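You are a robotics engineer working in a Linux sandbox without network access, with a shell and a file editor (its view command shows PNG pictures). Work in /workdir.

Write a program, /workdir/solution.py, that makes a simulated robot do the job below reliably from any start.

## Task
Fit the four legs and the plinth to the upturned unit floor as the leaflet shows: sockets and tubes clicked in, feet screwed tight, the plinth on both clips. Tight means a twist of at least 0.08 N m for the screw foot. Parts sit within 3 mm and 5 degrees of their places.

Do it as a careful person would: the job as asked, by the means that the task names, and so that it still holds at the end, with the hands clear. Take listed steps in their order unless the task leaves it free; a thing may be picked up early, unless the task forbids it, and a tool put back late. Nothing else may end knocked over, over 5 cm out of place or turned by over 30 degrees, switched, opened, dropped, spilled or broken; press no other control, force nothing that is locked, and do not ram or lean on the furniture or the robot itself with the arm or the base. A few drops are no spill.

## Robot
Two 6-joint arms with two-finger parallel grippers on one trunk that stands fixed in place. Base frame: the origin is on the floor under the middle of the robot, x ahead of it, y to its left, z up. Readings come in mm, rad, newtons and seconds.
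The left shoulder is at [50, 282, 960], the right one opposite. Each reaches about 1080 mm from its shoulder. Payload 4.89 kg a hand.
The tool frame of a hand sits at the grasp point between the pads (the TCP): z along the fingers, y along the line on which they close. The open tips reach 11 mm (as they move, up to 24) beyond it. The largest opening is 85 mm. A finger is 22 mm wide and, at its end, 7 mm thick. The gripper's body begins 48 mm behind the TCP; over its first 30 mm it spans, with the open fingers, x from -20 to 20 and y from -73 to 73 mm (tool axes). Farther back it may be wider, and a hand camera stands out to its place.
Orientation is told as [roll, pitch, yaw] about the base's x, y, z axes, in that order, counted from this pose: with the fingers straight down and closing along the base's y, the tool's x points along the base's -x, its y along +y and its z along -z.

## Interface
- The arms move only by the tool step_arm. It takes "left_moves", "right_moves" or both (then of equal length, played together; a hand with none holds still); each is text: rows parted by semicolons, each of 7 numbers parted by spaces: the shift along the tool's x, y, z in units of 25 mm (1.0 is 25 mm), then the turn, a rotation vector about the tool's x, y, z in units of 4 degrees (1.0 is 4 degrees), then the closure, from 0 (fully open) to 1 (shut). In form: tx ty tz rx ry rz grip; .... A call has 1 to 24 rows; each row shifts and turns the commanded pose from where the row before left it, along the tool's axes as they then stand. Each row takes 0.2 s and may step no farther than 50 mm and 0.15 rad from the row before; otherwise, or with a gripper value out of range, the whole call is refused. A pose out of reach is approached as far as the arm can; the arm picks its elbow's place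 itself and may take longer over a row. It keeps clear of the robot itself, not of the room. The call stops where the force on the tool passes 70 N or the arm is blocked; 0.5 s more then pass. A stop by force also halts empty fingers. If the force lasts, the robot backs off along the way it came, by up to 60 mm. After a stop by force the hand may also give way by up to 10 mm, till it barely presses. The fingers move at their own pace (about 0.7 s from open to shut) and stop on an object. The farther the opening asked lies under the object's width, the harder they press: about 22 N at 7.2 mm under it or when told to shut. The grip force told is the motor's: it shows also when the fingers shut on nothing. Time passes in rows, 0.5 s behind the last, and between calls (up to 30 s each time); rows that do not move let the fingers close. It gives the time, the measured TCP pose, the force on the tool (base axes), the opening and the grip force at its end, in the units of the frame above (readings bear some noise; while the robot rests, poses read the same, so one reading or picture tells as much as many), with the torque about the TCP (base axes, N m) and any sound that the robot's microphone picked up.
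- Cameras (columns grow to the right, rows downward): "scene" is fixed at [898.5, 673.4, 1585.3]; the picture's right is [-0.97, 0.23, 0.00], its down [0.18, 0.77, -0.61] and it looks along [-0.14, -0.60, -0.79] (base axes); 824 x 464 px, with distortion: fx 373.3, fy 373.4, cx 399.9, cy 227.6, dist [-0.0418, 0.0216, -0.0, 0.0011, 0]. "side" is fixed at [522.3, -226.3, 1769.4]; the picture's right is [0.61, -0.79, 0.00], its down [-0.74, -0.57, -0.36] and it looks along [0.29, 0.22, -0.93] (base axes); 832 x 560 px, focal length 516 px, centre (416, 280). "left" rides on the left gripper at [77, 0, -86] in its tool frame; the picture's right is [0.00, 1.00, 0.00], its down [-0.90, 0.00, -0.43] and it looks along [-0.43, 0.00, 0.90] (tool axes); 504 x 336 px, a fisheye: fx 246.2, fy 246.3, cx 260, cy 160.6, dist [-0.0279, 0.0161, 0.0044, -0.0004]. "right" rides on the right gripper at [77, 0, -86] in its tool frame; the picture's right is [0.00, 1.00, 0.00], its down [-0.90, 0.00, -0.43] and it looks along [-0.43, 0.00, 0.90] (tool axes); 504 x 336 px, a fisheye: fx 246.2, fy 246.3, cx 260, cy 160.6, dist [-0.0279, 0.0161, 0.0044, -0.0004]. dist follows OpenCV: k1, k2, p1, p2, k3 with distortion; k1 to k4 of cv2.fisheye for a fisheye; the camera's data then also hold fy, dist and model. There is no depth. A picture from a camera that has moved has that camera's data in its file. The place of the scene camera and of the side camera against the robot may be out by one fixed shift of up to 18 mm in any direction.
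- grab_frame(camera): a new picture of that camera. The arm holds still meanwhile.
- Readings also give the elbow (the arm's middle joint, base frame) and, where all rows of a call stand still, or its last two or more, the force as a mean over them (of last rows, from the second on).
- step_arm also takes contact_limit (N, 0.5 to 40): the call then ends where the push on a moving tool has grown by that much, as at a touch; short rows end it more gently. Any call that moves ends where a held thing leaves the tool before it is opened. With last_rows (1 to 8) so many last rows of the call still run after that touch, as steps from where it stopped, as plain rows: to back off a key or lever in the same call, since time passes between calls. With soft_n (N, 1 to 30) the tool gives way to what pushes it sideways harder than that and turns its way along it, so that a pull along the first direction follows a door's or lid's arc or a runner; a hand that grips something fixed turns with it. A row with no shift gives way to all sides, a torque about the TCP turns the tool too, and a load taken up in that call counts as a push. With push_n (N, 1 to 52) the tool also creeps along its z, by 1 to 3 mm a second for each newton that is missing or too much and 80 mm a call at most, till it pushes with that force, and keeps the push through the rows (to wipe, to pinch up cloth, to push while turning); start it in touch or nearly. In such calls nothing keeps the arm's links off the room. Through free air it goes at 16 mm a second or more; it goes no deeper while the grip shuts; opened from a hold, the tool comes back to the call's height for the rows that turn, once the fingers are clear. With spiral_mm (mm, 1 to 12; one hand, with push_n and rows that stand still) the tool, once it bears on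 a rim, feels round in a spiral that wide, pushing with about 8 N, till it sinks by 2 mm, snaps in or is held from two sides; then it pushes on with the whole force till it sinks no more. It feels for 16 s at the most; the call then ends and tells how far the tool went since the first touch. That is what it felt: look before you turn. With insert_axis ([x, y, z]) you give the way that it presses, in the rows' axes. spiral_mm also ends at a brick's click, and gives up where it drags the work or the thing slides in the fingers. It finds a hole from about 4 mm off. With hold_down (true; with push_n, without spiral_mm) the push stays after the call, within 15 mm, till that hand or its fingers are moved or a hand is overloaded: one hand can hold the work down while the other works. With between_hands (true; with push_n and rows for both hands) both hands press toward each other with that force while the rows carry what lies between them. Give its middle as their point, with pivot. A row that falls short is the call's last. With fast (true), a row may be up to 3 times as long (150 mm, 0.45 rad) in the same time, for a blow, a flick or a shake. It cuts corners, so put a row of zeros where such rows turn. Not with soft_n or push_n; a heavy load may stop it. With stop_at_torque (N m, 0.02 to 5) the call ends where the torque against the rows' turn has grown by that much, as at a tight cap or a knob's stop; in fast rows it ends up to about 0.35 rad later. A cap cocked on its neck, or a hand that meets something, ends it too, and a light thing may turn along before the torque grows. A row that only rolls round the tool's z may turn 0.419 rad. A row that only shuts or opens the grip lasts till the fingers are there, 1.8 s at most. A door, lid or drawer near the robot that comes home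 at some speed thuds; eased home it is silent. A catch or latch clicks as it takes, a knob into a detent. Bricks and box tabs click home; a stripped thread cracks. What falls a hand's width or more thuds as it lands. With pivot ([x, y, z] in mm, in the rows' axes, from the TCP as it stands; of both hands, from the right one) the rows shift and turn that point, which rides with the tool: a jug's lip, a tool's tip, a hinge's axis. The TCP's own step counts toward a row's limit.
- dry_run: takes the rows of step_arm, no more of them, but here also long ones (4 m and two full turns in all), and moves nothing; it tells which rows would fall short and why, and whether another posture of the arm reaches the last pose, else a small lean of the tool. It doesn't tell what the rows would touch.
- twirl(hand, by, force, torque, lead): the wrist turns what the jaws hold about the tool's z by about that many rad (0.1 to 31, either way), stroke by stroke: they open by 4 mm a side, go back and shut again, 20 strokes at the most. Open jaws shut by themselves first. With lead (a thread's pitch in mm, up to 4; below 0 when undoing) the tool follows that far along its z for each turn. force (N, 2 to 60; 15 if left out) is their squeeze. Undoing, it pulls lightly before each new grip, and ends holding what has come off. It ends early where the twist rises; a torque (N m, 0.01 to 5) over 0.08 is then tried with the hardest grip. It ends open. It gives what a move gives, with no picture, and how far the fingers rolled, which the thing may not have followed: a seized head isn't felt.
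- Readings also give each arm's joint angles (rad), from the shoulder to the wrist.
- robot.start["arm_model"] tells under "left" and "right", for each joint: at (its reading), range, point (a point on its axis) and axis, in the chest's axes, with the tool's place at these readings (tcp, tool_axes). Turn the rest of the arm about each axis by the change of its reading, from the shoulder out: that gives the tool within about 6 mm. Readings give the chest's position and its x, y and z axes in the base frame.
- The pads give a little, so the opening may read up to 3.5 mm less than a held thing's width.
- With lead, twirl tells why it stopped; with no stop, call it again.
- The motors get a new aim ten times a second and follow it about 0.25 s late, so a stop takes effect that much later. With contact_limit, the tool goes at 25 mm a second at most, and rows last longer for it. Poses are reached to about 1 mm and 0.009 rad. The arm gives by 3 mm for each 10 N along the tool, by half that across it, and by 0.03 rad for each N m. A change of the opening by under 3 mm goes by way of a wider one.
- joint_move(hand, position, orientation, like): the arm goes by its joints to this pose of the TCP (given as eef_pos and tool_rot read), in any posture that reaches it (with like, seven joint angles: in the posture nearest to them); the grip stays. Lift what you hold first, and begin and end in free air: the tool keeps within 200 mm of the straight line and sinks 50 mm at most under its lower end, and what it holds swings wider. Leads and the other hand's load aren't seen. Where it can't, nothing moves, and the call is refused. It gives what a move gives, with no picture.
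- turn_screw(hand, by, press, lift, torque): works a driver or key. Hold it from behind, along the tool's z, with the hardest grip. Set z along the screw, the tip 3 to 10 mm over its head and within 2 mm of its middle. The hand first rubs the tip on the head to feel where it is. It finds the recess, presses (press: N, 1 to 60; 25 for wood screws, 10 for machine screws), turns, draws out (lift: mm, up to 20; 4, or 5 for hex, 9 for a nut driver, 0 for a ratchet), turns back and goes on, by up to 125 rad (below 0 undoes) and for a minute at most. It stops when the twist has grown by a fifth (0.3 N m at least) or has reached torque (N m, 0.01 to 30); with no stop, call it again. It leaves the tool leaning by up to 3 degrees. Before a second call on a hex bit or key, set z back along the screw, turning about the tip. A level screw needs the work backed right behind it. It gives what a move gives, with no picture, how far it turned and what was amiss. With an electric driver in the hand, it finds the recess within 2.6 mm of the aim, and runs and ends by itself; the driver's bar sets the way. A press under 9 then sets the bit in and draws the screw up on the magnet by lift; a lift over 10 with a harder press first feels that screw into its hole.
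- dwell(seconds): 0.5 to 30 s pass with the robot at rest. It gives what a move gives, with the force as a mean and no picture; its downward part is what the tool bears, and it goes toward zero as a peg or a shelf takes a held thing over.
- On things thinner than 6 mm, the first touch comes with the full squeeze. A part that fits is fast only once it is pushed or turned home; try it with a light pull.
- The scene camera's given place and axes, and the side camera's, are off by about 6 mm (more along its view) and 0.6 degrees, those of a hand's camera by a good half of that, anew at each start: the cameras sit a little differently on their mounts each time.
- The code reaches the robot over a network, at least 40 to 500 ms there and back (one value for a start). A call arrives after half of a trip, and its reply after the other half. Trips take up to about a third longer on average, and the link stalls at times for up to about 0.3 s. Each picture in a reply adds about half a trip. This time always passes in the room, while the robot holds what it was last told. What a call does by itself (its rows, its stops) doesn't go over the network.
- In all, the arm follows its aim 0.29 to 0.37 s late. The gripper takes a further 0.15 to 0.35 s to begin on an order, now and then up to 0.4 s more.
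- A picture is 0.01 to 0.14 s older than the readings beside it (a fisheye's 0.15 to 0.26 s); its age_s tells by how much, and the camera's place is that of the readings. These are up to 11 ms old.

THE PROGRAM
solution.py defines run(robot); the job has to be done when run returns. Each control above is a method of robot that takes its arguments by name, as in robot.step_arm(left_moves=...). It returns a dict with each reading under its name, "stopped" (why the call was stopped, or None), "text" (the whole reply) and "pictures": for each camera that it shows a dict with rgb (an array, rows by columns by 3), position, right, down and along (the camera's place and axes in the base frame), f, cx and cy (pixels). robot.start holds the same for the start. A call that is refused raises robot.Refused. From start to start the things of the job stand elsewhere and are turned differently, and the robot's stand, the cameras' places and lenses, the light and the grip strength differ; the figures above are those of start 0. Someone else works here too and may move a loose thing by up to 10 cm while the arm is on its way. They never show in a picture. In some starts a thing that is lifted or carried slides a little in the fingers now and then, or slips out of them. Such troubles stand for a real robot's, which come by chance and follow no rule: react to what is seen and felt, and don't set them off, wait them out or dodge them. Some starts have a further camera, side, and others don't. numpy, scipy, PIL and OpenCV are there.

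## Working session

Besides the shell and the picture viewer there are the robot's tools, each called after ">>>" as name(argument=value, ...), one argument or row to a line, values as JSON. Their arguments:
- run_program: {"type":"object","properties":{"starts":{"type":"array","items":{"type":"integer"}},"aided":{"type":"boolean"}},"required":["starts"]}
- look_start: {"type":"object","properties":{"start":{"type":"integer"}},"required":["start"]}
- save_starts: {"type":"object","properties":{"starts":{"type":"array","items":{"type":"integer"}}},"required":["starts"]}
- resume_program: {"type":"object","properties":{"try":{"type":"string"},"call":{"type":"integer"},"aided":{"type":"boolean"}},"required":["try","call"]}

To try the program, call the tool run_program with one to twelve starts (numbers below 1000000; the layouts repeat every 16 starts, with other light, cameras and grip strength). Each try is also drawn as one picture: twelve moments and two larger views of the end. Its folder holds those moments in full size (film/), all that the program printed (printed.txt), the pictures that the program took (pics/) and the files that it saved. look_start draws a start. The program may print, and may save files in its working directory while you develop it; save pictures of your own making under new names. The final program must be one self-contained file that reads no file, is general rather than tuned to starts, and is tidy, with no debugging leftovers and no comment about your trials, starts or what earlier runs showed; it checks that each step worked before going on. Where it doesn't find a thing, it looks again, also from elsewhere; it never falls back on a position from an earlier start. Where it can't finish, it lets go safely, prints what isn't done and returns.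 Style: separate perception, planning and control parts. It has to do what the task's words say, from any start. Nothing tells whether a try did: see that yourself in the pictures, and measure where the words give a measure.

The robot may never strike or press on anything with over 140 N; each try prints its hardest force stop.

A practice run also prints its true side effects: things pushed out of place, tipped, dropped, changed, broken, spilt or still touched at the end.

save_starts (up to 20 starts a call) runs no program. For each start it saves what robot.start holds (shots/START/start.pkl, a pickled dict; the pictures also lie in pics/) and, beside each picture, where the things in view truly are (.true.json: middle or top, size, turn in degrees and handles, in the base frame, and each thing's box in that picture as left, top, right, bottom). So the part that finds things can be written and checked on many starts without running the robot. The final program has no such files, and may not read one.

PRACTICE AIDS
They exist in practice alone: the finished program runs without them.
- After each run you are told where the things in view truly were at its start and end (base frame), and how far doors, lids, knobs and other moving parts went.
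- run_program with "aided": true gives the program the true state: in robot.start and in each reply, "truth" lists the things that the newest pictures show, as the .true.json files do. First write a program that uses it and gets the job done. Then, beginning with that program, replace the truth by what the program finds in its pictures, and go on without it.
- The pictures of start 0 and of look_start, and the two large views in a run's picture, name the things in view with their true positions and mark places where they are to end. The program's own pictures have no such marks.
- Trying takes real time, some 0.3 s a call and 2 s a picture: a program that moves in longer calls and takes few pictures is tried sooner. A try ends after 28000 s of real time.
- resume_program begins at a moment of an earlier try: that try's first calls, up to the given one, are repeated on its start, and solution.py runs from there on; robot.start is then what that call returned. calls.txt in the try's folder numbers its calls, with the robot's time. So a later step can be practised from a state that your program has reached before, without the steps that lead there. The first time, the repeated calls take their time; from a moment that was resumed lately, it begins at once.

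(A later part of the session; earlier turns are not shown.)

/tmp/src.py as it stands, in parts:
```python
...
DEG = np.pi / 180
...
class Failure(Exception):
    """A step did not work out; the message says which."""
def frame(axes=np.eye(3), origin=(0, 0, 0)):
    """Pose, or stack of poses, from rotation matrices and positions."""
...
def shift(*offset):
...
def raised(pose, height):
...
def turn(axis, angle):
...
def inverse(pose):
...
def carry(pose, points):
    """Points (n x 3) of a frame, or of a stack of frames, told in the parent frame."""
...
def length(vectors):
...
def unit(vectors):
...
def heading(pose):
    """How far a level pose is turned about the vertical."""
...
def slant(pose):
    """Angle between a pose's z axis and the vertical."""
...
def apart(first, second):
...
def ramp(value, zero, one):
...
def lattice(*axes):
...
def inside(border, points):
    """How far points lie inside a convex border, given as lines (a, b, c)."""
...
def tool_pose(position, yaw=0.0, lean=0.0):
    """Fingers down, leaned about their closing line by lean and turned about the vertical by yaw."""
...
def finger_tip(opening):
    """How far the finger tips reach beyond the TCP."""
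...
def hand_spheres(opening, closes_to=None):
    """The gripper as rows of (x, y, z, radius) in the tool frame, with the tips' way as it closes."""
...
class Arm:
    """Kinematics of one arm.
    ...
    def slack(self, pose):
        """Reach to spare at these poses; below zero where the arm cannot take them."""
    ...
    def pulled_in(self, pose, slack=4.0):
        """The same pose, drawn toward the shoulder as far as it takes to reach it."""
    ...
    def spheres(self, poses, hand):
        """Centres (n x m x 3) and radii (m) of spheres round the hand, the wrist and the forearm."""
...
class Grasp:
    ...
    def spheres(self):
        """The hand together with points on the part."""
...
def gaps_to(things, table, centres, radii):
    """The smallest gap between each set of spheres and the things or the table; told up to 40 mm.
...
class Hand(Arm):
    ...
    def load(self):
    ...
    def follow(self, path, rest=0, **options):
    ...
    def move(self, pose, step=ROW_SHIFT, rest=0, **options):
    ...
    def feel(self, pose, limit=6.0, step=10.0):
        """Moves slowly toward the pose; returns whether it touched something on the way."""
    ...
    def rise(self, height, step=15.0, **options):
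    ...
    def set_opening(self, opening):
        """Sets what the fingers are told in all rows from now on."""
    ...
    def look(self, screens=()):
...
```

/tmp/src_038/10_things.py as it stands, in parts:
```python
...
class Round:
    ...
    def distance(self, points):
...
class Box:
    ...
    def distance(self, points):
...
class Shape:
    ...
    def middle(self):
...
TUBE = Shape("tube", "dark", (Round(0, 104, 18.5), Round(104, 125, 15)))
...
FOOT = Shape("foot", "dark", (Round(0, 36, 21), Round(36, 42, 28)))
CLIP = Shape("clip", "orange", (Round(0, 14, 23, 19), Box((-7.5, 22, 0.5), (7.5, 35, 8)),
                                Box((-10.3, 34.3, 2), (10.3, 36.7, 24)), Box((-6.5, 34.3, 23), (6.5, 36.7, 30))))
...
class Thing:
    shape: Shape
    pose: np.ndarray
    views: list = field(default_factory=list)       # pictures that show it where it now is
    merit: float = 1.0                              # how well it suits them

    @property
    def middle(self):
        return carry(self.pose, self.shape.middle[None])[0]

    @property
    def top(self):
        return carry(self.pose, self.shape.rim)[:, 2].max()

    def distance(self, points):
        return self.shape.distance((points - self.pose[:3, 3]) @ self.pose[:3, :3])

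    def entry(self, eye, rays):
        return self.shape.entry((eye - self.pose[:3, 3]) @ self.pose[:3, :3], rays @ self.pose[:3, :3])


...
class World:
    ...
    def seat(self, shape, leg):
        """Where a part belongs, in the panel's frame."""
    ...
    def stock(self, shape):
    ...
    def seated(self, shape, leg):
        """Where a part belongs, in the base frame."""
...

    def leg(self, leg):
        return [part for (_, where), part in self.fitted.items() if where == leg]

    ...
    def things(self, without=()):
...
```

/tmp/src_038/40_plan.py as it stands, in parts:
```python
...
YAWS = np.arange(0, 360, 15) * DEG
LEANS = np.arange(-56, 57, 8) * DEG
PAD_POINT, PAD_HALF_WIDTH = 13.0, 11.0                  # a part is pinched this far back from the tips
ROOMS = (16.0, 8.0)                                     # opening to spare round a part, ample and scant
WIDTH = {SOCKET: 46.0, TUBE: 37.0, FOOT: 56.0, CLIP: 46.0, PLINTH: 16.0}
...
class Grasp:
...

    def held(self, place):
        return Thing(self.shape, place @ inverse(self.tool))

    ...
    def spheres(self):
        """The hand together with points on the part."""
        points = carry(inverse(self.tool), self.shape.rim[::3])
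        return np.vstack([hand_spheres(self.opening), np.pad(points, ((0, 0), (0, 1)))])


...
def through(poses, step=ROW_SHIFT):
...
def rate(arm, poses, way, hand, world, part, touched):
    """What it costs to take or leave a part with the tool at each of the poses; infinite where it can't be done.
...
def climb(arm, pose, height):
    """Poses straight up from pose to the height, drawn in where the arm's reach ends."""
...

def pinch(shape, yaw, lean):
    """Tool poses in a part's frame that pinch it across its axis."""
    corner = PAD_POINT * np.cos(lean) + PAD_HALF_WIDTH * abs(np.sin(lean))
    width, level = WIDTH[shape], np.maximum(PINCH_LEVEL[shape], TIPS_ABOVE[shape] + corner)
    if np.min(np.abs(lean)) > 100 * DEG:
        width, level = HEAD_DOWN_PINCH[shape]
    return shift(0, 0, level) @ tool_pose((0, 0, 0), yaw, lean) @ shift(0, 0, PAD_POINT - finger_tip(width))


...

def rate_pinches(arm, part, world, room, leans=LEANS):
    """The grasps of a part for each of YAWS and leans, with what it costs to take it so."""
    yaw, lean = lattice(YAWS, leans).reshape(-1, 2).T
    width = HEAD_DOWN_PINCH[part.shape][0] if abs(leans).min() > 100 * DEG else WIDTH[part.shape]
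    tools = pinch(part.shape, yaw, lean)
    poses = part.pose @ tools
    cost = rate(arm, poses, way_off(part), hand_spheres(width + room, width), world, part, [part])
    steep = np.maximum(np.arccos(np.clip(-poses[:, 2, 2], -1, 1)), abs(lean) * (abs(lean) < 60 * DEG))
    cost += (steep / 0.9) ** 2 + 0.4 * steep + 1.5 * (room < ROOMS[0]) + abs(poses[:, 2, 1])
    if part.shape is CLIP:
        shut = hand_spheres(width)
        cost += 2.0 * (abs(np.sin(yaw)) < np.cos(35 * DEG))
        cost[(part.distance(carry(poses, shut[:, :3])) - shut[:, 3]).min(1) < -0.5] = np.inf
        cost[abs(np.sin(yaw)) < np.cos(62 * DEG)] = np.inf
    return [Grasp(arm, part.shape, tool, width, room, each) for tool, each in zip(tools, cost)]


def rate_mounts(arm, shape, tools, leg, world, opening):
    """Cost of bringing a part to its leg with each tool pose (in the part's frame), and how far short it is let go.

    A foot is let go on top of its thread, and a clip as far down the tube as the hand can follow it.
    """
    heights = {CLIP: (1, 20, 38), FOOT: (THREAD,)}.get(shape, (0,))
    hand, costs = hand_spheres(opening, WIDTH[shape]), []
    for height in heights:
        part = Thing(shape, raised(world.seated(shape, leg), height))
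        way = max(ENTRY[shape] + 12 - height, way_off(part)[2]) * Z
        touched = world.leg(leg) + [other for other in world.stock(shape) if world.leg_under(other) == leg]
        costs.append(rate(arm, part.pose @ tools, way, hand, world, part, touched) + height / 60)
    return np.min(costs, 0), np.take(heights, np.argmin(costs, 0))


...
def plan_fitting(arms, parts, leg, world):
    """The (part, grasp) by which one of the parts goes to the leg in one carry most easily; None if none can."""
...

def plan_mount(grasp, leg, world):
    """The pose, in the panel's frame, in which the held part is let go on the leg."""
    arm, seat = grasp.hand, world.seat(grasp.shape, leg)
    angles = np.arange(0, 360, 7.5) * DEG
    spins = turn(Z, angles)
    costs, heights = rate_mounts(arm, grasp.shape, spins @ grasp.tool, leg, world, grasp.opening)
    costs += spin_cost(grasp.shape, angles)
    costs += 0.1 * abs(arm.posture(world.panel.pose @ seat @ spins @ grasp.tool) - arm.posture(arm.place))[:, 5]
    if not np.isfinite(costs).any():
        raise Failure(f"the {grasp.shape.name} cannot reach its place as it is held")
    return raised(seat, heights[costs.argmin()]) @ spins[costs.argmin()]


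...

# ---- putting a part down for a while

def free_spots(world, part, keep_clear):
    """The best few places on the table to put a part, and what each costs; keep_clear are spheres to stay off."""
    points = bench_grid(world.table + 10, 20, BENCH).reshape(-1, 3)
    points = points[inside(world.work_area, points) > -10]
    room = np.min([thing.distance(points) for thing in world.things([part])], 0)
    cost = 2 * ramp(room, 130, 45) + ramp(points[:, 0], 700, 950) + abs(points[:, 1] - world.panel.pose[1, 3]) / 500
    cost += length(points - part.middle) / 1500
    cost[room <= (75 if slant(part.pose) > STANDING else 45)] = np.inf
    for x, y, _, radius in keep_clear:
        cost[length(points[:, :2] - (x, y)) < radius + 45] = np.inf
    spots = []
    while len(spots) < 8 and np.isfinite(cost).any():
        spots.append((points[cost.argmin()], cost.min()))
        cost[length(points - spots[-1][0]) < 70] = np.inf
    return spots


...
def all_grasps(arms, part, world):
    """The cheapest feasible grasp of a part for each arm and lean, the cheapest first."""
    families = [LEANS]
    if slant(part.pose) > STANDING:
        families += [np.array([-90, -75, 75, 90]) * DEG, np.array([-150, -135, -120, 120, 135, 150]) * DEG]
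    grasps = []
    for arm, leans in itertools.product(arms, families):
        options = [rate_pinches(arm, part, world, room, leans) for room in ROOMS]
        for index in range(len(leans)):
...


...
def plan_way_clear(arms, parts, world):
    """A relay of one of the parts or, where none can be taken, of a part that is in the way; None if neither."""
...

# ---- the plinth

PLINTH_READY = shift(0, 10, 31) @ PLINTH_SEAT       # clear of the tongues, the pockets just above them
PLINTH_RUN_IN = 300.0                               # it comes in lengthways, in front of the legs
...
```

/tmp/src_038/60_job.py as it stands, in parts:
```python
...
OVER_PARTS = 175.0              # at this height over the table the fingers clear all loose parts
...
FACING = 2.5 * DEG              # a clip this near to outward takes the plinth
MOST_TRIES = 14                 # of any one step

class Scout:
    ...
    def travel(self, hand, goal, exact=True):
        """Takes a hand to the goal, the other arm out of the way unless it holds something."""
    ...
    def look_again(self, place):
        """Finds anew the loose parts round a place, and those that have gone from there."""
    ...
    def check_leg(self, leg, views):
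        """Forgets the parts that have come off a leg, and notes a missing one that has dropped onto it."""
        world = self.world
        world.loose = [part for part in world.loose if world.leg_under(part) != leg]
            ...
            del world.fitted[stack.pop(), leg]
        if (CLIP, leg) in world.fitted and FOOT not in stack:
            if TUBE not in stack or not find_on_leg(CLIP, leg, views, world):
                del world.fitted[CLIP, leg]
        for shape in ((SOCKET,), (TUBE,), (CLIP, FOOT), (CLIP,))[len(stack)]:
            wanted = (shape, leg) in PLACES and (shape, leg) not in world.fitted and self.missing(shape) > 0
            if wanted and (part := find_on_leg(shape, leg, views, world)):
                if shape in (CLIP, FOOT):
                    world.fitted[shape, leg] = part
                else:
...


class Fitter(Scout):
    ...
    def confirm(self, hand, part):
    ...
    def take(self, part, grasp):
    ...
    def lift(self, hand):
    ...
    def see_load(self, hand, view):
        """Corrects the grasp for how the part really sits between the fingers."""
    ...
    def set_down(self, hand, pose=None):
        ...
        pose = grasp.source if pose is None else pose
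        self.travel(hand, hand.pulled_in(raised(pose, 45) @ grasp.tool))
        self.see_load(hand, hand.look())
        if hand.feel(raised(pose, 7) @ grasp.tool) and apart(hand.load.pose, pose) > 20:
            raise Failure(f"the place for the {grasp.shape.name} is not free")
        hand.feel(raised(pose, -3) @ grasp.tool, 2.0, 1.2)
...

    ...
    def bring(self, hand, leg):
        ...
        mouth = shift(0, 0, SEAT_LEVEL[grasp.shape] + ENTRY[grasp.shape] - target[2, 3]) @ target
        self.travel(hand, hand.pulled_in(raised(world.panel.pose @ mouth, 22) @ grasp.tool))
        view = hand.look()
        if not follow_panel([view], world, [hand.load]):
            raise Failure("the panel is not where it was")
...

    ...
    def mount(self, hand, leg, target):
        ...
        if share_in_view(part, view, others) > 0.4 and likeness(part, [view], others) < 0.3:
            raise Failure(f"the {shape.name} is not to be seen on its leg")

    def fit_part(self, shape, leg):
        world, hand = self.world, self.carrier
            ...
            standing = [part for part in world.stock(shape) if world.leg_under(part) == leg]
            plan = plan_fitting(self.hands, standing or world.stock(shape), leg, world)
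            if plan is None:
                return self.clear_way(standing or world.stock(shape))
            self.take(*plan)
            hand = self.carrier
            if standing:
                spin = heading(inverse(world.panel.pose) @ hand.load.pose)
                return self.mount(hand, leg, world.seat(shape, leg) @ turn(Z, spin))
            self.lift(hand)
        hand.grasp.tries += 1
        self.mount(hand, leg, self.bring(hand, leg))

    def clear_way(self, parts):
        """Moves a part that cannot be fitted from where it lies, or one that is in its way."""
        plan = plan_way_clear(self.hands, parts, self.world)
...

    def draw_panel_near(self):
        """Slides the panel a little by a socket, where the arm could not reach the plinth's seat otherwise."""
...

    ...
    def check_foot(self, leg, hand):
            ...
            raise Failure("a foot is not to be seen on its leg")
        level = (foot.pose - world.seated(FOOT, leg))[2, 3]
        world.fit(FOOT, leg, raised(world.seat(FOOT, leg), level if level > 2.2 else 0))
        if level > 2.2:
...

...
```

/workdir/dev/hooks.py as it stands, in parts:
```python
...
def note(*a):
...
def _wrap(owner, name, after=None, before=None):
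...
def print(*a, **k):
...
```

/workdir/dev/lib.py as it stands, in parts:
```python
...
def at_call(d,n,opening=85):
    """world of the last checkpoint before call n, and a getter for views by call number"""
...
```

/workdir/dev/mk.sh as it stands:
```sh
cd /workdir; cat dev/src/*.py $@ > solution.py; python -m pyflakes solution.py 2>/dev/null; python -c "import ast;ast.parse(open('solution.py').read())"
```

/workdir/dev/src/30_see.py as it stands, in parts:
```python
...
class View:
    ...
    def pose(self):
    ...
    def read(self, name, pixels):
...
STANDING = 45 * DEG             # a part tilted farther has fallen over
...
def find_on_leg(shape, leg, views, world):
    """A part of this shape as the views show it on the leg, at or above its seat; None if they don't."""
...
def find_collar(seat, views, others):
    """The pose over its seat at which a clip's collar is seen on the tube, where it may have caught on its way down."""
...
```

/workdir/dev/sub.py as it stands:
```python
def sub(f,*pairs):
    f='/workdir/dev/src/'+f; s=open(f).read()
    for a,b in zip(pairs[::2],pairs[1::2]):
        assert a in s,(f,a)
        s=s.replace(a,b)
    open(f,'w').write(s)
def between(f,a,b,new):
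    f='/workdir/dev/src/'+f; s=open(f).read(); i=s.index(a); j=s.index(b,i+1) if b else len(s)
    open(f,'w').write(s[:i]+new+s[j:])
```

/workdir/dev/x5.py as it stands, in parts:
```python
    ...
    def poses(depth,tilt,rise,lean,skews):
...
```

```bash
cd /workdir; cat > /tmp/ed.py <<'E'
exec(open('/workdir/dev/sub.py').read())
sub('40_plan.py','''ROOMS = (16.0, 8.0)  ''','''TIP_POINT = 4.0                                         # or this far, where the table leaves no more room
SINKING = 30.0                                          # a tube may slide this far between the pads and still be held
ROOMS = (16.0, 8.0)  ''',
'''        """The hand together with points on the part."""
        points = carry(inverse(self.tool), self.shape.rim[::3])
''','''        """The hand together with points on the part, and on a tube as it would hang if it slid."""
        rim = self.shape.rim[::3]
        points = carry(inverse(self.tool), np.vstack([rim, rim[rim[:, 2] == 0] - self.play * Z]))
''','''    def held(self, place):''','''    @property
    def play(self):
        return SINKING * (self.shape is TUBE and self.tool[2, 2] < -0.5)

    def held(self, place):''',
'''def pinch(shape, yaw, lean):''','''def pinch(shape, yaw, lean, depth=PAD_POINT):''',
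'''shift(0, 0, PAD_POINT - finger_tip(width))''','''shift(0, 0, depth - finger_tip(width))''',
'''def rate_pinches(arm, part, world, room, leans=LEANS):''','''def rate_pinches(arm, part, world, room, leans=LEANS, depth=PAD_POINT):''',
'''    tools = pinch(part.shape, yaw, lean)
''','''    tools = pinch(part.shape, yaw, lean, depth)
''',
'''1.5 * (room < ROOMS[0]) + abs(poses[:, 2, 1])''','''1.5 * (room < ROOMS[0]) + abs(poses[:, 2, 1]) + (PAD_POINT - depth) / 2''',
'''    A foot is let go on top of its thread, and a clip as far down the tube as the hand can follow it.''',
'''    A foot is let go on top of its thread, and a clip, which may catch, as far down as the hand can follow it.''',
'''part, touched) + height / 60)''','''part, touched) + height / 30)''',
'''def plan_mount(grasp, leg, world):''','''def plan_homing(arms, part, leg, world):
    """The grasp that takes a part straight down from where it stands on its leg, and where it is let go; or None."""
    spin, plans = turn(Z, heading(inverse(world.panel.pose) @ part.pose)), []
    for arm, room in itertools.product(arms, ROOMS):
        grasps = rate_pinches(arm, part, world, room)
        tools = spin @ np.array([grasp.tool for grasp in grasps])
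        for grasp, cost, height in zip(grasps, *rate_mounts(arm, part.shape, tools, leg, world, grasps[0].opening)):
            plans.append((grasp.cost + cost + height / 8, grasp, height))
    cost, grasp, height = min(plans, key=lambda plan: plan[0])
    return (grasp, raised(world.seat(part.shape, leg), height) @ spin) if np.isfinite(cost) else None


def plan_mount(grasp, leg, world):''',
'''    cost += length(points - part.middle) / 1500
    cost[room <= (75 if slant(part.pose) > STANDING else 45)] = np.inf''',
'''    cost += length(points - part.middle) / 1500 + 2 * lying * ramp(points[:, 0], 850, 1000)
    cost[room <= (75 if lying else 45)] = np.inf''',
'''    room = np.min([thing.distance(points) for thing in world.things([part])], 0)
''','''    room, lying = np.min([thing.distance(points) for thing in world.things([part])], 0), slant(part.pose) > STANDING
''',
'''    families = [LEANS]
    if slant(part.pose) > STANDING:
        families += [np.array([-90, -75, 75, 90]) * DEG, np.array([-150, -135, -120, 120, 135, 150]) * DEG]
''','''    families, depths = [LEANS], [PAD_POINT]
    if slant(part.pose) > STANDING:
        families += [np.array([-90, -75, 75, 90]) * DEG, np.array([-150, -135, -120, 120, 135, 150]) * DEG]
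        depths += [TIP_POINT]
''',
'''        options = [rate_pinches(arm, part, world, room, leans) for room in ROOMS]''',
'''        options = [rate_pinches(arm, part, world, room, leans, depth) for room in ROOMS for depth in depths]''')
sub('40_plan.py','''    cost += (steep / 0.9) ** 2 + 0.4 * steep + 1.5 * (room < ROOMS[0]) + abs(poses[:, 2, 1]) + (PAD_POINT - depth) / 2''',
'''    cost += (steep / 0.9) ** 2 + 0.4 * steep + abs(poses[:, 2, 1])
    cost += 1.5 * (room < ROOMS[0]) + 4 * (depth < PAD_POINT)''')
sub('60_job.py','''        if (CLIP, leg) in world.fitted and FOOT not in stack:
            if TUBE not in stack or not find_on_leg(CLIP, leg, views, world):
                del world.fitted[CLIP, leg]
''','''        if FOOT not in stack:
            world.fitted.pop((CLIP, leg), None)
''','''                if shape in (CLIP, FOOT):
''','''                if shape is FOOT or (shape is CLIP and world.over_seat(part, leg) < CAUGHT):
''','''        """Forgets the parts that have come off a leg, and notes a missing one that has dropped onto it."""''',
'''        """Forgets the parts that have come off a leg, and notes a missing one that has dropped or caught on it."""''',
'''MOST_TRIES = 14 ''','''CAUGHT = 3.0                    # a clip this far over its seat has caught on the tube
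MOST_TRIES = 14 ''',
'''        self.travel(hand, hand.pulled_in(raised(pose, 45) @ grasp.tool))
        self.see_load(hand, hand.look())
        if hand.feel(raised(pose, 7) @ grasp.tool) and apart(hand.load.pose, pose) > 20:
''','''        self.travel(hand, hand.pulled_in(raised(pose, 45 + grasp.play) @ grasp.tool))
        self.see_load(hand, hand.look())
        if hand.feel(raised(pose, 7) @ grasp.tool) and apart(hand.load.pose, pose) > 20 + grasp.play:
''',
'''        self.travel(hand, hand.pulled_in(raised(world.panel.pose @ mouth, 22) @ grasp.tool))
        view = hand.look()
''','''        over = raised(world.panel.pose @ mouth, 22) @ grasp.tool
        self.travel(hand, hand.pulled_in(raised(over, grasp.play)))
        if grasp.play and hand.move(hand.pulled_in(over), 10, rest=3, contact_limit=6):
            hand.rise(4, rest=3)
        view = hand.look()
''',
'''            raise Failure(f"the {shape.name} is not to be seen on its leg")

''','''            raise Failure(f"the {shape.name} is not to be seen in its place")
        if shape is CLIP and world.over_seat(Thing(CLIP, find_collar(part.pose, [view], others)), leg) > CAUGHT:
            raise Failure("the clip has caught on the tube")

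''',
'''            plan = plan_fitting(self.hands, standing or world.stock(shape), leg, world)
            if plan is None:
                return self.clear_way(standing or world.stock(shape))
            self.take(*plan)
            hand = self.carrier
            if standing:
                spin = heading(inverse(world.panel.pose) @ hand.load.pose)
                return self.mount(hand, leg, world.seat(shape, leg) @ turn(Z, spin))
            self.lift(hand)
''','''            if standing:
                return self.take_home(standing[0], leg)
            plan = plan_fitting(self.hands, world.stock(shape), leg, world)
            if plan is None:
                return self.clear_way(world.stock(shape))
            self.take(*plan)
            hand = self.carrier
            self.lift(hand)
''',
'''    def clear_way(self, parts):''','''    def take_home(self, part, leg):
        """Takes a part that has stopped short on its leg the rest of the way."""
        plan = plan_homing(self.hands, part, leg, self.world)
        if plan is None:
            return self.clear_way([part])
        grasp, target = plan
        self.take(part, grasp)
        self.mount(grasp.hand, leg, target)

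    def clear_way(self, parts):''',
'''        level = (foot.pose - world.seated(FOOT, leg))[2, 3]
''','''        level = world.over_seat(foot, leg)
''')
sub('10_things.py','''    def leg(self, leg):''','''    def over_seat(self, part, leg):
        return (part.pose - self.seated(part.shape, leg))[2, 3]

    def leg(self, leg):''')
E
python /tmp/ed.py; python dev/shadow.py; cat > dev/q7.py <<'E'
exec(open('/workdir/dev/lib.py').read())
st=pickle.load(open('/workdir/shots/0/start.pkl','rb'))
arms=[Arm(n,st) for n in ('left','right')]
w,get=at_call('038_start1198',425)
t=w.stock(TUBE)[0]; P=t.pose.copy()
for dx in (0,20,40,60,80):
  for yaw in (0,20,45,90,135,-90):
    t.pose=shift(dx,0,0)@shift(*P[:3,3]+62*P[:3,2])@turn(Z,yaw*DEG)@shift(*-(P[:3,3]+62*P[:3,2]))@P
    t0=time.time(); f=plan_fitting(arms,[t],3,w); p=None if f else plan_way_clear(arms,[t],w)
    print(t.middle.round(),yaw,'direct' if f else p and (round(p[1].cost,1),round(np.arccos(-p[1].tool[2,2])/DEG),(t.pose@p[1].tool)[:3,2],p[2][:3,3],round(slant(p[2])/DEG)),round(time.time()-t0,1))
for d,n,leg in (('038_start1149',360,1),('038_start1250',360,0)):
    w,get=at_call(d,n); V=[get(c) for c in get.calls if 290<c<309][:6]
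    p=find_on_leg(CLIP,leg,V,w); print(p.merit,w.over_seat(p,leg)); w.loose.append(p)
    g,T=plan_homing(arms,p,leg,w); print(g.hand.name,g.cost,np.arcsin(-g.tool[2,0])/DEG,g.room,T[:3,3])
E
python dev/q7.py
```

```text
unused set() []
long lines []
[1037.  222.  736.] 0 None 0.4
[1038.  222.  736.] 20 (np.float64(7.9), 120, array([ 0.3, -0.4, -0.8]), array([900. , 379.4, 742.5]), 92) 0.9
[1038.  222.  736.] 45 (np.float64(5.3), 120, array([ 0.3, -0.4, -0.9]), array([900. , 379.4, 742.5]), 92) 0.9
[1038.  222.  736.] 90 (np.float64(5.0), 120, array([ 0.5, -0.1, -0.9]), array([900. , 379.4, 742.5]), 92) 0.6
[1038.  223.  736.] 135 (np.float64(8.2), 120, array([ 0.4,  0.3, -0.9]), array([900. , 379.4, 742.5]), 92) 0.6
[1037.  222.  736.] -90 (np.float64(6.0), 48, array([ 0.7,  0. , -0.7]), array([900. , 300. , 720.4]), 0) 0.9
[1057.  222.  736.] 0 None 0.3
[1058.  222.  736.] 20 (np.float64(8.4), 120, array([ 0.3, -0.4, -0.8]), array([900. , 379.4, 742.5]), 92) 0.9
[1058.  222.  736.] 45 (np.float64(5.8), 120, array([ 0.3, -0.4, -0.9]), array([900. , 379.4, 742.5]), 92) 0.9
[1058.  222.  736.] 90 (np.float64(5.0), 120, array([ 0.5, -0.1, -0.9]), array([900. , 379.4, 742.5]), 92) 0.6
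[1058.  223.  736.] 135 None 0.3
[1057.  222.  736.] -90 (np.float64(6.0), 48, array([ 0.7,  0. , -0.7]), array([900. , 300. , 720.4]), 0) 0.7
[1077.  222.  736.] 0 None 0.3
[1078.  222.  736.] 20 None 0.3
[1078.  222.  736.] 45 (np.float64(6.6), 135, array([ 0.5, -0.5, -0.7]), array([820.6, 300. , 740.7]), 91) 0.9
[1078.  222.  736.] 90 (np.float64(5.3), 120, array([ 0.5, -0.1, -0.9]), array([900. , 379.4, 742.5]), 92) 0.6
[1078.  223.  736.] 135 None 0.3
[1077.  222.  736.] -90 (np.float64(6.0), 48, array([ 0.7,  0. , -0.7]), array([900. , 300. , 720.4]), 0) 0.8
[1097.  222.  736.] 0 None 0.3
[1098.  222.  736.] 20 None 0.3
[1098.  222.  736.] 45 (np.float64(7.2), 135, array([ 0.5, -0.5, -0.7]), array([820.6, 300. , 740.7]), 91) 0.9
[1098.  222.  736.] 90 (np.float64(5.7), 135, array([ 0.7, -0.1, -0.7]), array([820.6, 300. , 740.7]), 91) 0.6
[1098.  223.  736.] 135 None 0.3
[1097.  222.  736.] -90 (np.float64(6.3), 48, array([ 0.7,  0. , -0.7]), array([900. , 300. , 720.4]), 0) 0.8
[1117.  222.  736.] 0 None 0.3
[1118.  222.  736.] 20 None 0.3
[1118.  222.  736.] 45 (np.float64(10.9), 135, array([ 0.6, -0.4, -0.7]), array([820.6, 300. , 740.7]), 91) 0.6
[1118.  222.  736.] 90 (np.float64(6.2), 135, array([ 0.7, -0.1, -0.7]), array([820.6, 300. , 740.7]), 91) 0.5
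[1118.  223.  736.] 135 None 0.3
[1117.  222.  736.] -90 (np.float64(6.8), 48, array([ 0.7,  0. , -0.7]), array([900. , 300. , 720.4]), 0) 0.7
0.7556600673778637 32.62667541672272
right 2.3963181005481498 -40.00000000000001 16.0 [95. 72. 31.]
0.6677914076419764 34.88360470911016
left 2.3031033802162213 39.99999999999999 16.0 [-95.  72.  31.]
```

```bash
cd /workdir; cat > dev/q7.py <<'E'
exec(open('/workdir/dev/lib.py').read())
st=pickle.load(open('/workdir/shots/0/start.pkl','rb'))
arms=[Arm(n,st) for n in ('left','right')]
w,get=at_call('038_start1198',425)
t=w.stock(TUBE)[0]; a=arms[0]
for lean in (90,75,105):
 for yaw in range(-10,30,3):
    P=t.pose@pinch(TUBE,np.array([yaw*DEG]),np.array([lean*DEG]),4)
    s=a.spheres(P,hand_spheres(45,37))
    print(lean,yaw,P[0,:3,2].round(2).tolist(),a.slack(P),a.slack(raised(P,45)),gaps_to([],w.table,*s),gaps_to([t],0,*s))
E
python dev/q7.py
```

```text
90 -10 [0.04, 0.01, -1.0] [-69.3] [-72.1] [30.7] [4.]
90 -7 [0.09, 0.0, -1.0] [-56.] [-58.5] [26.6] [4.]
90 -4 [0.15, 0.0, -0.99] [-43.] [-45.2] [22.6] [4.]
90 -1 [0.2, -0.0, -0.98] [-30.4] [-32.3] [18.6] [4.]
90 2 [0.25, -0.0, -0.97] [-18.3] [-19.8] [14.7] [4.]
90 5 [0.3, -0.0, -0.95] [-6.8] [-7.7] [10.8] [4.]
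90 8 [0.35, -0.01, -0.94] [4.2] [3.7] [7.] [4.]
90 11 [0.4, -0.01, -0.92] [14.5] [14.6] [3.3] [4.]
90 14 [0.44, -0.01, -0.9] [24.2] [24.9] [-0.4] [4.]
90 17 [0.49, -0.01, -0.87] [33.1] [34.5] [-3.9] [4.]
90 20 [0.53, -0.01, -0.84] [41.2] [43.3] [-7.3] [4.]
90 23 [0.58, -0.02, -0.82] [48.5] [51.3] [-10.6] [4.]
90 26 [0.62, -0.02, -0.78] [54.9] [58.4] [-13.7] [4.]
90 29 [0.66, -0.02, -0.75] [60.4] [64.7] [-16.8] [4.]
75 -10 [0.05, 0.26, -0.96] [-84.6] [-87.] [24.4] [4.]
75 -7 [0.1, 0.26, -0.96] [-71.8] [-73.9] [20.3] [4.]
75 -4 [0.15, 0.26, -0.95] [-59.3] [-61.2] [16.3] [4.]
75 -1 [0.2, 0.26, -0.95] [-47.3] [-48.8] [12.4] [4.]
75 2 [0.25, 0.26, -0.93] [-35.7] [-36.8] [8.5] [4.]
75 5 [0.3, 0.25, -0.92] [-24.7] [-25.3] [4.8] [4.]
75 8 [0.35, 0.25, -0.9] [-14.2] [-14.4] [1.1] [4.]
75 11 [0.39, 0.25, -0.89] [-4.4] [-4.] [-2.5] [4.]
75 14 [0.44, 0.25, -0.86] [4.8] [5.7] [-6.] [4.]
75 17 [0.48, 0.25, -0.84] [13.2] [14.7] [-9.4] [4.]
75 20 [0.53, 0.25, -0.81] [20.8] [23.] [-12.6] [4.]
75 23 [0.57, 0.24, -0.79] [27.6] [30.5] [-15.7] [4.]
75 26 [0.61, 0.24, -0.76] [33.5] [37.1] [-18.7] [4.]
75 29 [0.65, 0.24, -0.72] [38.4] [42.9] [-21.5] [4.]
105 -10 [0.03, -0.25, -0.97] [-53.] [-55.6] [25.8] [4.]
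105 -7 [0.08, -0.26, -0.96] [-39.9] [-42.1] [21.8] [4.]
105 -4 [0.13, -0.26, -0.96] [-27.1] [-29.] [17.8] [4.]
105 -1 [0.18, -0.26, -0.95] [-14.7] [-16.2] [13.9] [4.]
105 2 [0.23, -0.26, -0.94] [-2.8] [-3.9] [10.] [4.]
105 5 [0.28, -0.26, -0.92] [8.6] [8.] [6.2] [4.]
105 8 [0.33, -0.26, -0.91] [19.4] [19.3] [2.5] [4.]
105 11 [0.37, -0.27, -0.89] [29.6] [30.] [-1.1] [4.]
105 14 [0.42, -0.27, -0.87] [39.1] [40.1] [-4.6] [4.]
105 17 [0.46, -0.27, -0.84] [47.9] [49.6] [-7.9] [4.]
105 20 [0.51, -0.27, -0.82] [55.8] [58.2] [-11.2] [4.]
105 23 [0.55, -0.27, -0.79] [63.] [66.1] [-14.3] [4.]
105 26 [0.59, -0.28, -0.76] [69.2] [73.1] [-17.2] [4.]
105 29 [0.63, -0.28, -0.73] [74.5] [79.2] [-20.] [4.]
```

```bash
cd /workdir; grep -n "TIP_POINT\|depth" dev/src/40_plan.py | head -20
```

```text
11:TIP_POINT = 4.0                                         # or this far, where the table leaves no more room
177:def pinch(shape, yaw, lean, depth=PAD_POINT):
183:    return shift(0, 0, level) @ tool_pose((0, 0, 0), yaw, lean) @ shift(0, 0, depth - finger_tip(width))
193:def rate_pinches(arm, part, world, room, leans=LEANS, depth=PAD_POINT):
197:    tools = pinch(part.shape, yaw, lean, depth)
202:    cost += 1.5 * (room < ROOMS[0]) + 4 * (depth < PAD_POINT)
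353:    families, depths = [LEANS], [PAD_POINT]
356:        depths += [TIP_POINT]
359:        options = [rate_pinches(arm, part, world, room, leans, depth) for room in ROOMS for depth in depths]
411:def plinth_pinches(steepest=52, offsets=(-20, -10, 0, 10, 20), depths=(0, 12)):
414:    depth, offset, yaw, lean = lattice(depths, offsets, (0, np.pi), leans).reshape(-1, 4).T
415:    effort = abs(offset) / 25 + (lean / 0.9) ** 2 + 0.4 * abs(lean) + (max(depths) - depth) / 12
416:    return shift(offset, 0, -depth) @ pinch(PLINTH, yaw, lean), effort
502:    tools = plinth_pinches(36, depths=(0,))[0]
```

```bash
cd /workdir; cat > /tmp/ed.py <<'E'
exec(open('/workdir/dev/sub.py').read())
sub('40_plan.py','''TIP_POINT = 4.0                                         # or this far, where the table leaves no more room
''','',
'''def pinch(shape, yaw, lean, depth=PAD_POINT):''','''def pinch(shape, yaw, lean):''',
'''shift(0, 0, depth - finger_tip(width))''','''shift(0, 0, PAD_POINT - finger_tip(width))''',
'''leans=LEANS, depth=PAD_POINT):''','''leans=LEANS):''',
'''pinch(part.shape, yaw, lean, depth)''','''pinch(part.shape, yaw, lean)''',
'''    cost += (steep / 0.9) ** 2 + 0.4 * steep + abs(poses[:, 2, 1])
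    cost += 1.5 * (room < ROOMS[0]) + 4 * (depth < PAD_POINT)''','''    cost += (steep / 0.9) ** 2 + 0.4 * steep + 1.5 * (room < ROOMS[0]) + abs(poses[:, 2, 1])''',
'''    families, depths = [LEANS], [PAD_POINT]''','''    families = [LEANS]''',
'''        depths += [TIP_POINT]
''','',
'''room, leans, depth) for room in ROOMS for depth in depths]''','''room, leans) for room in ROOMS]''',
'''# ---- the plinth

PLINTH_READY''','''def plan_rake(arms, part, world):
    """The (arm, start, end) of a stroke of the finger tips that draws a part nearer; None if there is none."""
    yaw, lean, beyond = lattice(YAWS, LEANS[abs(LEANS) > 10 * DEG], np.arange(30, 120, 10)).reshape(-1, 3).T
    turned, hand = tool_pose((0, 0, 0), yaw, lean), hand_spheres(RAKE_OPENING)
    outward = unit(turned[:, :3, 2] * (1, 1, 0))
    tips = part.middle + beyond[:, None] * outward
    tips[:, 2] = world.table + 5 + PAD_HALF_WIDTH * abs(np.sin(lean))
    starts = frame(origin=tips) @ turned @ shift(0, 0, -finger_tip(RAKE_OPENING))
    ends = frame(origin=-RAKE_WAY * outward) @ starts
    drawn = carry(part.pose, part.shape.rim[::4]) - RAKE_WAY * outward[:, None]
    free = (gaps_to(world.things([part]), 0, drawn, 0) > 0) & (inside(world.table_outline, drawn.mean(1)) > 40)
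    without, plans = copy.copy(world), []
    without.loose = [other for other in world.loose if other is not part]
    for arm in arms:
        cost = np.where(free, beyond / 20 + length(drawn.mean(1) - arm.base) / 15, np.inf)
        cost += rate(arm, starts, 45 * Z, hand, world, None, []) + rate(arm, ends, 45 * Z, hand, without, None, [])
        plans.append((cost.min(), arm, starts[cost.argmin()], ends[cost.argmin()]))
    cost, *plan = min(plans, key=lambda plan: plan[0])
    return plan if np.isfinite(cost) else None


# ---- the plinth

PLINTH_READY''',
'''# ---- putting a part down for a while

''','''# ---- putting a part down for a while, or drawing it nearer

RAKE_OPENING, RAKE_WAY = 30.0, 80.0


''')
sub('60_job.py','''        if plan is None:
            self.look_again(parts[0].middle)
            raise Failure(f"a {parts[0].shape.name} is out of reach")
        part, grasp, pose = plan
''','''        if plan is None:
            return self.rake(parts[0])
        part, grasp, pose = plan
''','''    def draw_panel_near(self):''','''    def rake(self, part):
        """Draws a part that the fingers cannot get round over the table, with their tips behind it."""
        plan = plan_rake(self.hands, part, self.world)
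        if plan is None:
            self.look_again(part.middle)
            raise Failure(f"a {part.shape.name} is out of reach")
        hand, start, end = plan
        self.world.tried.append(start)
        descent = climb(hand, start, self.world.table + OVER_PARTS)[::-1]
        hand.set_opening(RAKE_OPENING)
        self.travel(hand, descent[0])
        self.confirm(hand, part)
        if not hand.follow(through(descent, 10), contact_limit=6):
            hand.feel(end, 10, 4)
        hand.rise(OVER_PARTS)
        self.look_again(part.middle)

    def draw_panel_near(self):''')
E
python /tmp/ed.py; python dev/shadow.py; cat > dev/q7.py <<'E'
exec(open('/workdir/dev/lib.py').read())
st=pickle.load(open('/workdir/shots/0/start.pkl','rb'))
arms=[Arm(n,st) for n in ('left','right')]
w,get=at_call('038_start1198',425)
t=w.stock(TUBE)[0]; P=t.pose.copy()
print(inside(w.table_outline,np.array([[x,222,0] for x in range(1000,1300,50)])))
for dx in (0,40,80,120):
  for yaw in (0,20,135):
    t.pose=shift(dx,0,0)@shift(*P[:3,3]+62*P[:3,2])@turn(Z,yaw*DEG)@shift(*-(P[:3,3]+62*P[:3,2]))@P
    t0=time.time(); p=plan_rake(arms,t,w)
    print(t.middle.round(),yaw,p and (p[0].name,p[1][:3,3],p[1][:3,2].round(2).tolist(),p[2][:3,3]),round(time.time()-t0,1))
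E
python dev/q7.py; ls runs/038_start1198/ck*; ls runs/038_start1149/ck26* runs/038_start1250/ck2*
```

```text
unused set() []
long lines []
[ 132.    84.9   37.8   -9.4  -56.5 -103.6]
[1037.  222.  736.] 0 ('left', array([1082.4,  221.8,  749.8]), [0.64, 0.0, -0.77], array([1002.4,  221.8,  749.8])) 0.2
[1038.  222.  736.] 20 None 0.2
[1038.  223.  736.] 135 None 0.2
[1077.  222.  736.] 0 None 0.2
[1078.  222.  736.] 20 None 0.1
[1078.  223.  736.] 135 None 0.1
[1117.  222.  736.] 0 None 0.1
[1118.  222.  736.] 20 None 0.1
[1118.  223.  736.] 135 None 0.1
[1157.  222.  736.] 0 None 0.1
[1158.  222.  736.] 20 None 0.1
[1158.  223.  736.] 135 None 0.1
runs/038_start1198/ck105.pkl
runs/038_start1198/ck219.pkl
runs/038_start1198/ck255.pkl
runs/038_start1198/ck292.pkl
runs/038_start1198/ck313.pkl
runs/038_start1198/ck338.pkl
runs/038_start1198/ck361.pkl
runs/038_start1198/ck38.pkl
runs/038_start1198/ck384.pkl
runs/038_start1198/ck406.pkl
runs/038_start1198/ck438.pkl
runs/038_start1198/ck484.pkl
runs/038_start1198/ck517.pkl
runs/038_start1198/ck549.pkl
runs/038_start1198/ck581.pkl
runs/038_start1198/ck613.pkl
runs/038_start1198/ck62.pkl
runs/038_start1198/ck645.pkl
runs/038_start1198/ck677.pkl
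runs/038_start1198/ck709.pkl
runs/038_start1198/ck741.pkl
runs/038_start1198/ck773.pkl
runs/038_start1198/ck805.pkl
runs/038_start1198/ck83.pkl
runs/038_start1198/ck837.pkl
runs/038_start1149/ck266.pkl
runs/038_start1250/ck205.pkl
runs/038_start1250/ck227.pkl
runs/038_start1250/ck248.pkl
runs/038_start1250/ck270.pkl
```

```bash
cd /workdir; cat > dev/q8.py <<'E'
exec(open('/workdir/dev/lib.py').read())
st=pickle.load(open('/workdir/shots/0/start.pkl','rb'))
arms=[Arm(n,st) for n in ('left','right')]
w,get=at_call('038_start1198',425)
t=w.stock(TUBE)[0]; t.pose=shift(40,0,0)@t.pose; a=arms[0]; hand=hand_spheres(30)
for yaw,sg in ((0,1),(180,-1),(165,-1)):
 for lean in (40,48,56):
  for b in (40,50,60,70):
    T=tool_pose((0,0,0),yaw*DEG,sg*lean*DEG); o=unit(T[:3,2]*(1,1,0)); tip=t.middle+b*o; tip[2]=w.table+5+11*np.sin(lean*DEG)
    P=(frame(origin=tip)@T@shift(0,0,-finger_tip(30)))[None]; s=a.spheres(P,hand)
    print(yaw,lean,b,a.slack(P),gaps_to([],w.table,*s),gaps_to([t],0,*s),gaps_to(w.things([t]),0,*s),gaps_to(w.things([t]),0,*a.spheres(shift(*-80*o)@P,hand)))
E
python dev/q8.py
```

```text
0 40 40 [-13.1] [16.1] [-3.8] [40.] [40.]
0 40 50 [-22.9] [16.1] [-0.2] [40.] [40.]
0 40 60 [-32.7] [16.1] [6.1] [40.] [40.]
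0 40 70 [-42.5] [16.1] [13.6] [40.] [40.]
0 48 40 [-1.1] [16.1] [-8.2] [40.] [40.]
0 48 50 [-10.9] [16.1] [-5.4] [40.] [40.]
0 48 60 [-20.6] [16.1] [0.7] [40.] [40.]
0 48 70 [-30.4] [16.1] [7.] [40.] [40.]
0 56 40 [3.8] [-14.4] [-12.7] [40.] [-38.7]
0 56 50 [-5.9] [-14.4] [-10.8] [40.] [-38.7]
0 56 60 [-15.6] [-14.4] [-5.4] [40.] [-38.5]
0 56 70 [-25.3] [-14.4] [0.4] [40.] [-33.3]
180 40 40 [-1000.] [16.1] [-3.8] [40.] [40.]
180 40 50 [-1000.] [16.1] [-0.2] [40.] [40.]
180 40 60 [-1000.] [16.1] [6.1] [40.] [40.]
180 40 70 [-1000.] [16.1] [13.6] [40.] [40.]
180 48 40 [-1000.] [16.1] [-8.2] [40.] [40.]
180 48 50 [-1000.] [16.1] [-5.4] [40.] [40.]
180 48 60 [-1000.] [16.1] [0.7] [40.] [40.]
180 48 70 [-1000.] [16.1] [7.] [40.] [40.]
180 56 40 [-1000.] [15.2] [-12.7] [40.] [-38.7]
180 56 50 [-1000.] [15.2] [-10.8] [40.] [-38.7]
180 56 60 [-1000.] [15.2] [-5.4] [40.] [-38.5]
180 56 70 [-1000.] [15.2] [0.4] [40.] [-33.3]
165 40 40 [-9.8] [16.1] [-5.1] [40.] [40.]
165 40 50 [-19.9] [16.1] [-2.2] [40.] [40.]
165 40 60 [-29.9] [16.1] [2.7] [40.] [40.]
165 40 70 [-39.9] [16.1] [9.4] [40.] [40.]
165 48 40 [2.9] [16.1] [-8.4] [40.] [40.]
165 48 50 [-7.1] [16.1] [-7.1] [40.] [40.]
165 48 60 [-17.1] [16.1] [-2.6] [40.] [40.]
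165 48 70 [-27.1] [16.1] [3.] [40.] [40.]
165 56 40 [-1000.] [15.9] [-12.1] [40.] [-35.7]
165 56 50 [-1000.] [15.9] [-12.2] [40.] [-35.8]
165 56 60 [-1000.] [15.9] [-8.] [40.] [-33.]
165 56 70 [-1000.] [15.9] [-3.7] [40.] [-24.4]
```

```bash
cd /workdir; cat > /tmp/ed.py <<'E'
exec(open('/workdir/dev/sub.py').read())
sub('40_plan.py','''    yaw, lean, beyond = lattice(YAWS, LEANS[abs(LEANS) > 10 * DEG], np.arange(30, 120, 10)).reshape(-1, 3).T
''','''    leans, shares = LEANS[abs(LEANS) > 10 * DEG], (0.15, 0.45, 0.7)
    yaw, lean, beyond, share = lattice(YAWS, leans, np.arange(24, 90, 6), shares).reshape(-1, 4).T
''','''world.table + 5 + PAD_HALF_WIDTH * abs(np.sin(lean))''','''world.table + share * (part.top - world.table) + PAD_HALF_WIDTH * abs(np.sin(lean))''',
'''beyond / 20 + length''','''beyond / 20 + 3 * share + length''')
E
python /tmp/ed.py; python dev/shadow.py; python dev/q7.py
cat > dev/x6.py <<'E'
RESUME={}
def _run2(robot, inner=_run):
    global RESUME
    p=np.array(robot.start['t'])
    RESUME={832:'/workdir/runs/038_start1198/ck406.pkl',502:'/workdir/runs/038_start1149/ck266.pkl'}.get(round(float(p)))
    note('resume',p,RESUME)
    inner(robot)
_run=_run2
E
grep -n "^40[5-7] " runs/038_start1198/calls.txt;  grep -n "^3[56][0-9] " runs/038_start1149/calls.txt | head -12; cat dev/x5.py | head -30
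```

```text
unused set() []
long lines []
[ 132.    84.9   37.8   -9.4  -56.5 -103.6]
[1037.  222.  736.] 0 ('left', array([1070.4,  221.8,  769.4]), [0.64, 0.0, -0.77], array([990.4, 221.8, 769.4])) 1.1
[1038.  222.  736.] 20 ('left', array([1076.6,  221.8,  769.4]), [0.64, 0.0, -0.77], array([996.6, 221.8, 769.4])) 1.0
[1038.  223.  736.] 135 ('left', array([1079. ,  211.6,  768.2]), [0.72, -0.19, -0.67], array([1001.7,  232.3,  768.2])) 0.9
[1077.  222.  736.] 0 ('left', array([1096.1,  221.8,  768.2]), [0.74, 0.0, -0.67], array([1016.1,  221.8,  768.2])) 0.6
[1078.  222.  736.] 20 ('left', array([1100.3,  221.8,  766.6]), [0.83, 0.0, -0.56], array([1020.3,  221.8,  766.6])) 0.7
[1078.  223.  736.] 135 None 0.7
[1117.  222.  736.] 0 None 0.4
[1118.  222.  736.] 20 None 0.4
[1118.  223.  736.] 135 None 0.4
[1157.  222.  736.] 0 None 0.3
[1158.  222.  736.] 20 None 0.4
[1158.  223.  736.] 135 None 0.3
405:405 832.1 s step_arm
406:406 832.3 s grab_frame
407:407 837.0 s step_arm
350:350 698.2 s step_arm
351:351 698.5 s grab_frame
352:352 698.8 s grab_frame
353:353 702.0 s step_arm
354:354 702.4 s grab_frame
355:355 702.7 s grab_frame
356:356 706.1 s step_arm
357:357 706.4 s grab_frame
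358:358 706.7 s grab_frame
359:359 711.4 s step_arm
360:360 717.1 s step_arm
361:361 719.2 s step_arm

def run(robot):
  try:
    robot=_Spy(robot); link=Link(robot); h=Hand('right',link)
    def truth():
        return [t for t in robot.grab_frame(camera='scene')['truth'] if t['name'][-6:]=='plinth'][0]
    def T(tag,look=True):
        q=truth() if look else None
        note(tag,q and (q['centre'],q['yaw'],q['tilt']),h.place[:3,3].round(1),h.opening,h.read('grip_force'),h.read('wrist_force'),h.read('moment'))
    P=shift(1055,-90,726)@turn(Z,-np.pi/2)
    def poses(depth,tilt,rise,lean,skews):
        tool=shift(0,0,depth)@pinch(PLINTH,yaw,lean*DEG)
        edge=shift(0,0,PINCH_LEVEL[PLINTH]+depth)
        return P@shift(0,0,rise)@turn(X,tilt*DEG)@edge@turn(X,skews*DEG)@inverse(edge)@tool
    best=max((float(h.slack(P@skewed(pinch(PLINTH,y,l*DEG),33*DEG))),y,l) for y in (0,np.pi) for l in range(-32,33,4)); note(best)
    yaw,lean=best[1:]
    S=np.arange(0,45,.5)
    def at(depth,tilt,rise):
        p=poses(depth,tilt,rise,lean,S); i=np.argmax(h.slack(p)>1.5); return p[i],S[i]
    first=True
    for depth,tilt in ((6,4),(12,4),(6,5),(0,4.5),(12,5)):
        g,s=at(depth,0,0); h.set_opening(52); up=h.pulled_in(raised(g,45))
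        if first: h.follow(swing(h,h.place,h.pulled_in(raised(g,120)))); first=False
        h.move(up,15); h.arrive(up); h.feel(g); h.arrive(g); h.grip(4); h.follow([],rest=3); T(f'== depth {depth} tilt {tilt} skew {s}')
        try:
            g,s=at(depth,tilt,0); h.follow(line(h.place,g,1.5,0.02),rest=3); T(f' tipped {s} {g[:3,3]}')
            for rise in (8,14):
                h.follow(line(h.place,at(depth,tilt,rise)[0],1),rest=3); T(f'  rise {rise}')
        except Failure: T('  failed')
        q=truth()
```

```bash
cd /workdir; cat > dev/x6.py <<'E'
def _run2(robot, inner=_run):
    global RESUME
    RESUME='/workdir/runs/038_start1198/ck406.pkl' if robot.start['t']>800 else '/workdir/runs/038_start1149/ck358.pkl'
    inner(robot)
_run=_run2
_wrap(G,'plan_rake',lambda o,*a: note('RAKE',o and (o[1][:3,3],o[1][:3,2])))
_wrap(G,'plan_homing',lambda o,*a: note('HOMING',o and (o[1][:3,3])))
_wrap(G,'plan_mount',lambda o,g,*a: g.shape is CLIP and note('  release',o[2,3]-30))
E
bash dev/mk.sh dev/ck.py dev/hooks.py dev/x6.py; for s in 2 13; do timeout 250 python dev/mock.py $s 0.05 1 | tail -n 2; grep -c CRASH /tmp/mock/log.txt; done
```

```text
Done: the four legs and the plinth are fitted.
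sim 2685s cpu 59s 1356
0
Not done: fit the clip of leg 1; fit the clip of leg 2; fit the foot of leg 1; tighten the foot of leg 1; fit the foot of leg 2; tighten the foot of leg 2; fit the foot of leg 3; tighten the foot of leg 3; fit the foot of leg 4; tighten the foot of leg 4; turn the clip of leg 1 outward; turn the clip of leg 2 outward; hang the plinth on its clips; check the finished work
sim 2829s cpu 52s 1368
0
```

```bash
cd /workdir; grep -n "SAYS\|STEP" /tmp/mock/log.txt | tail -n 22 | cut -c1-150; grep -n "find_on_leg\|find_collar\|likeness\|^def \|^class " dev/mock.py
```

```text
157:[1023 t2037] SAYS OUT OF REACH right [ 260. -370. 1090.]
159:[1027 t2047] SAYS Setback: heard a thud
162:[1062 t2131] SAYS OUT OF REACH left [ 295.  335. 1090.]
163:[1062 t2131] SAYS OUT OF REACH right [ 295.01 -335.   1090.  ]
165:[1078 t2164] SAYS Setback: heard a thud
166:[1078 t2164] STEP fit the clip of leg 1
169:[1105 t2230] SAYS Setback: heard a thud
173:[1154 t2347] SAYS OUT OF REACH left [ 259.99  370.   1090.  ]
174:[1154 t2347] SAYS OUT OF REACH right [ 260. -370. 1090.]
176:[1175 t2387] STEP fit the clip of leg 1
178:[1193 t2435] SAYS OUT OF REACH left [ 295.    334.99 1090.  ]
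179:[1193 t2435] SAYS OUT OF REACH right [ 295. -335. 1090.]
181:[1214 t2475] STEP fit the clip of leg 1
183:[1219 t2490] SAYS Setback: heard a thud
188:[1289 t2653] STEP fit the clip of leg 1
190:[1306 t2699] SAYS OUT OF REACH left [ 260.  370. 1090.]
191:[1306 t2699] SAYS OUT OF REACH right [ 260. -370. 1090.]
193:[1327 t2739] STEP fit the clip of leg 1
195:[1345 t2785] SAYS OUT OF REACH left [ 295.    335.01 1090.  ]
196:[1345 t2785] SAYS OUT OF REACH right [ 294.99 -335.   1090.  ]
198:[1368 t2829] SAYS Not done: fit the clip of leg 1; fit the clip of leg 2; fit the foot of leg 1; tighten the foot of leg 1; fit the foot of leg 2;
200:[1368 t2829] SAYS sim 2829s cpu 52s 1368
7:class Mock:
31:def survey(s):
32:    global follow_part,gone_parts,follow_panel,seek_panel,follow_held,follow_plinth,follow_held_plinth,plinth_sunk,find_on_leg,find_tongue,share_in_view,find_parts,clip_is_askew
36:    find_on_leg=lambda k,l,v,w: w.fitted.get((k,l)); find_tongue=lambda c,*a: (c.pose,1); clip_is_askew=lambda *a: rng.random()<.4
43:def init(s,r): global F; F=s; _i(s,r)
```

```bash
cd /workdir; grep -c REACH runs/038_start1149/log.txt runs/038_start1198/log.txt; sed -n 31,50p dev/mock.py
```

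```text
runs/038_start1149/log.txt:0
runs/038_start1198/log.txt:0
def survey(s):
    global follow_part,gone_parts,follow_panel,seek_panel,follow_held,follow_plinth,follow_held_plinth,plinth_sunk,find_on_leg,find_tongue,share_in_view,find_parts,clip_is_askew
    _sv(s); print('survey',len(s.world.loose)); known=list(s.world.loose)
    follow_part=lambda *a: rng.random()>P; gone_parts=lambda *a: []; follow_panel=lambda *a: rng.random()>P; seek_panel=lambda *a: True
    follow_held=follow_plinth=follow_held_plinth=lambda p,*a: p.pose; plinth_sunk=lambda *a: 12.*(rng.random()<.3); share_in_view=lambda *a: 0
    find_on_leg=lambda k,l,v,w: w.fitted.get((k,l)); find_tongue=lambda c,*a: (c.pose,1); clip_is_askew=lambda *a: rng.random()<.4
    la=Scout.look_again
    def again(s,p):
        keep=list(s.world.loose); la(s,p); s.world.loose=keep
    Scout.look_again=again; find_parts=lambda *a: []
Scout.survey=survey
_i=Fitter.__init__
def init(s,r): global F; F=s; _i(s,r)
Fitter.__init__=init
m=Mock(); t0=time.time(); run(m); print(f'sim {m.t:.0f}s cpu {time.time()-t0:.0f}s', _S['calls'])
```

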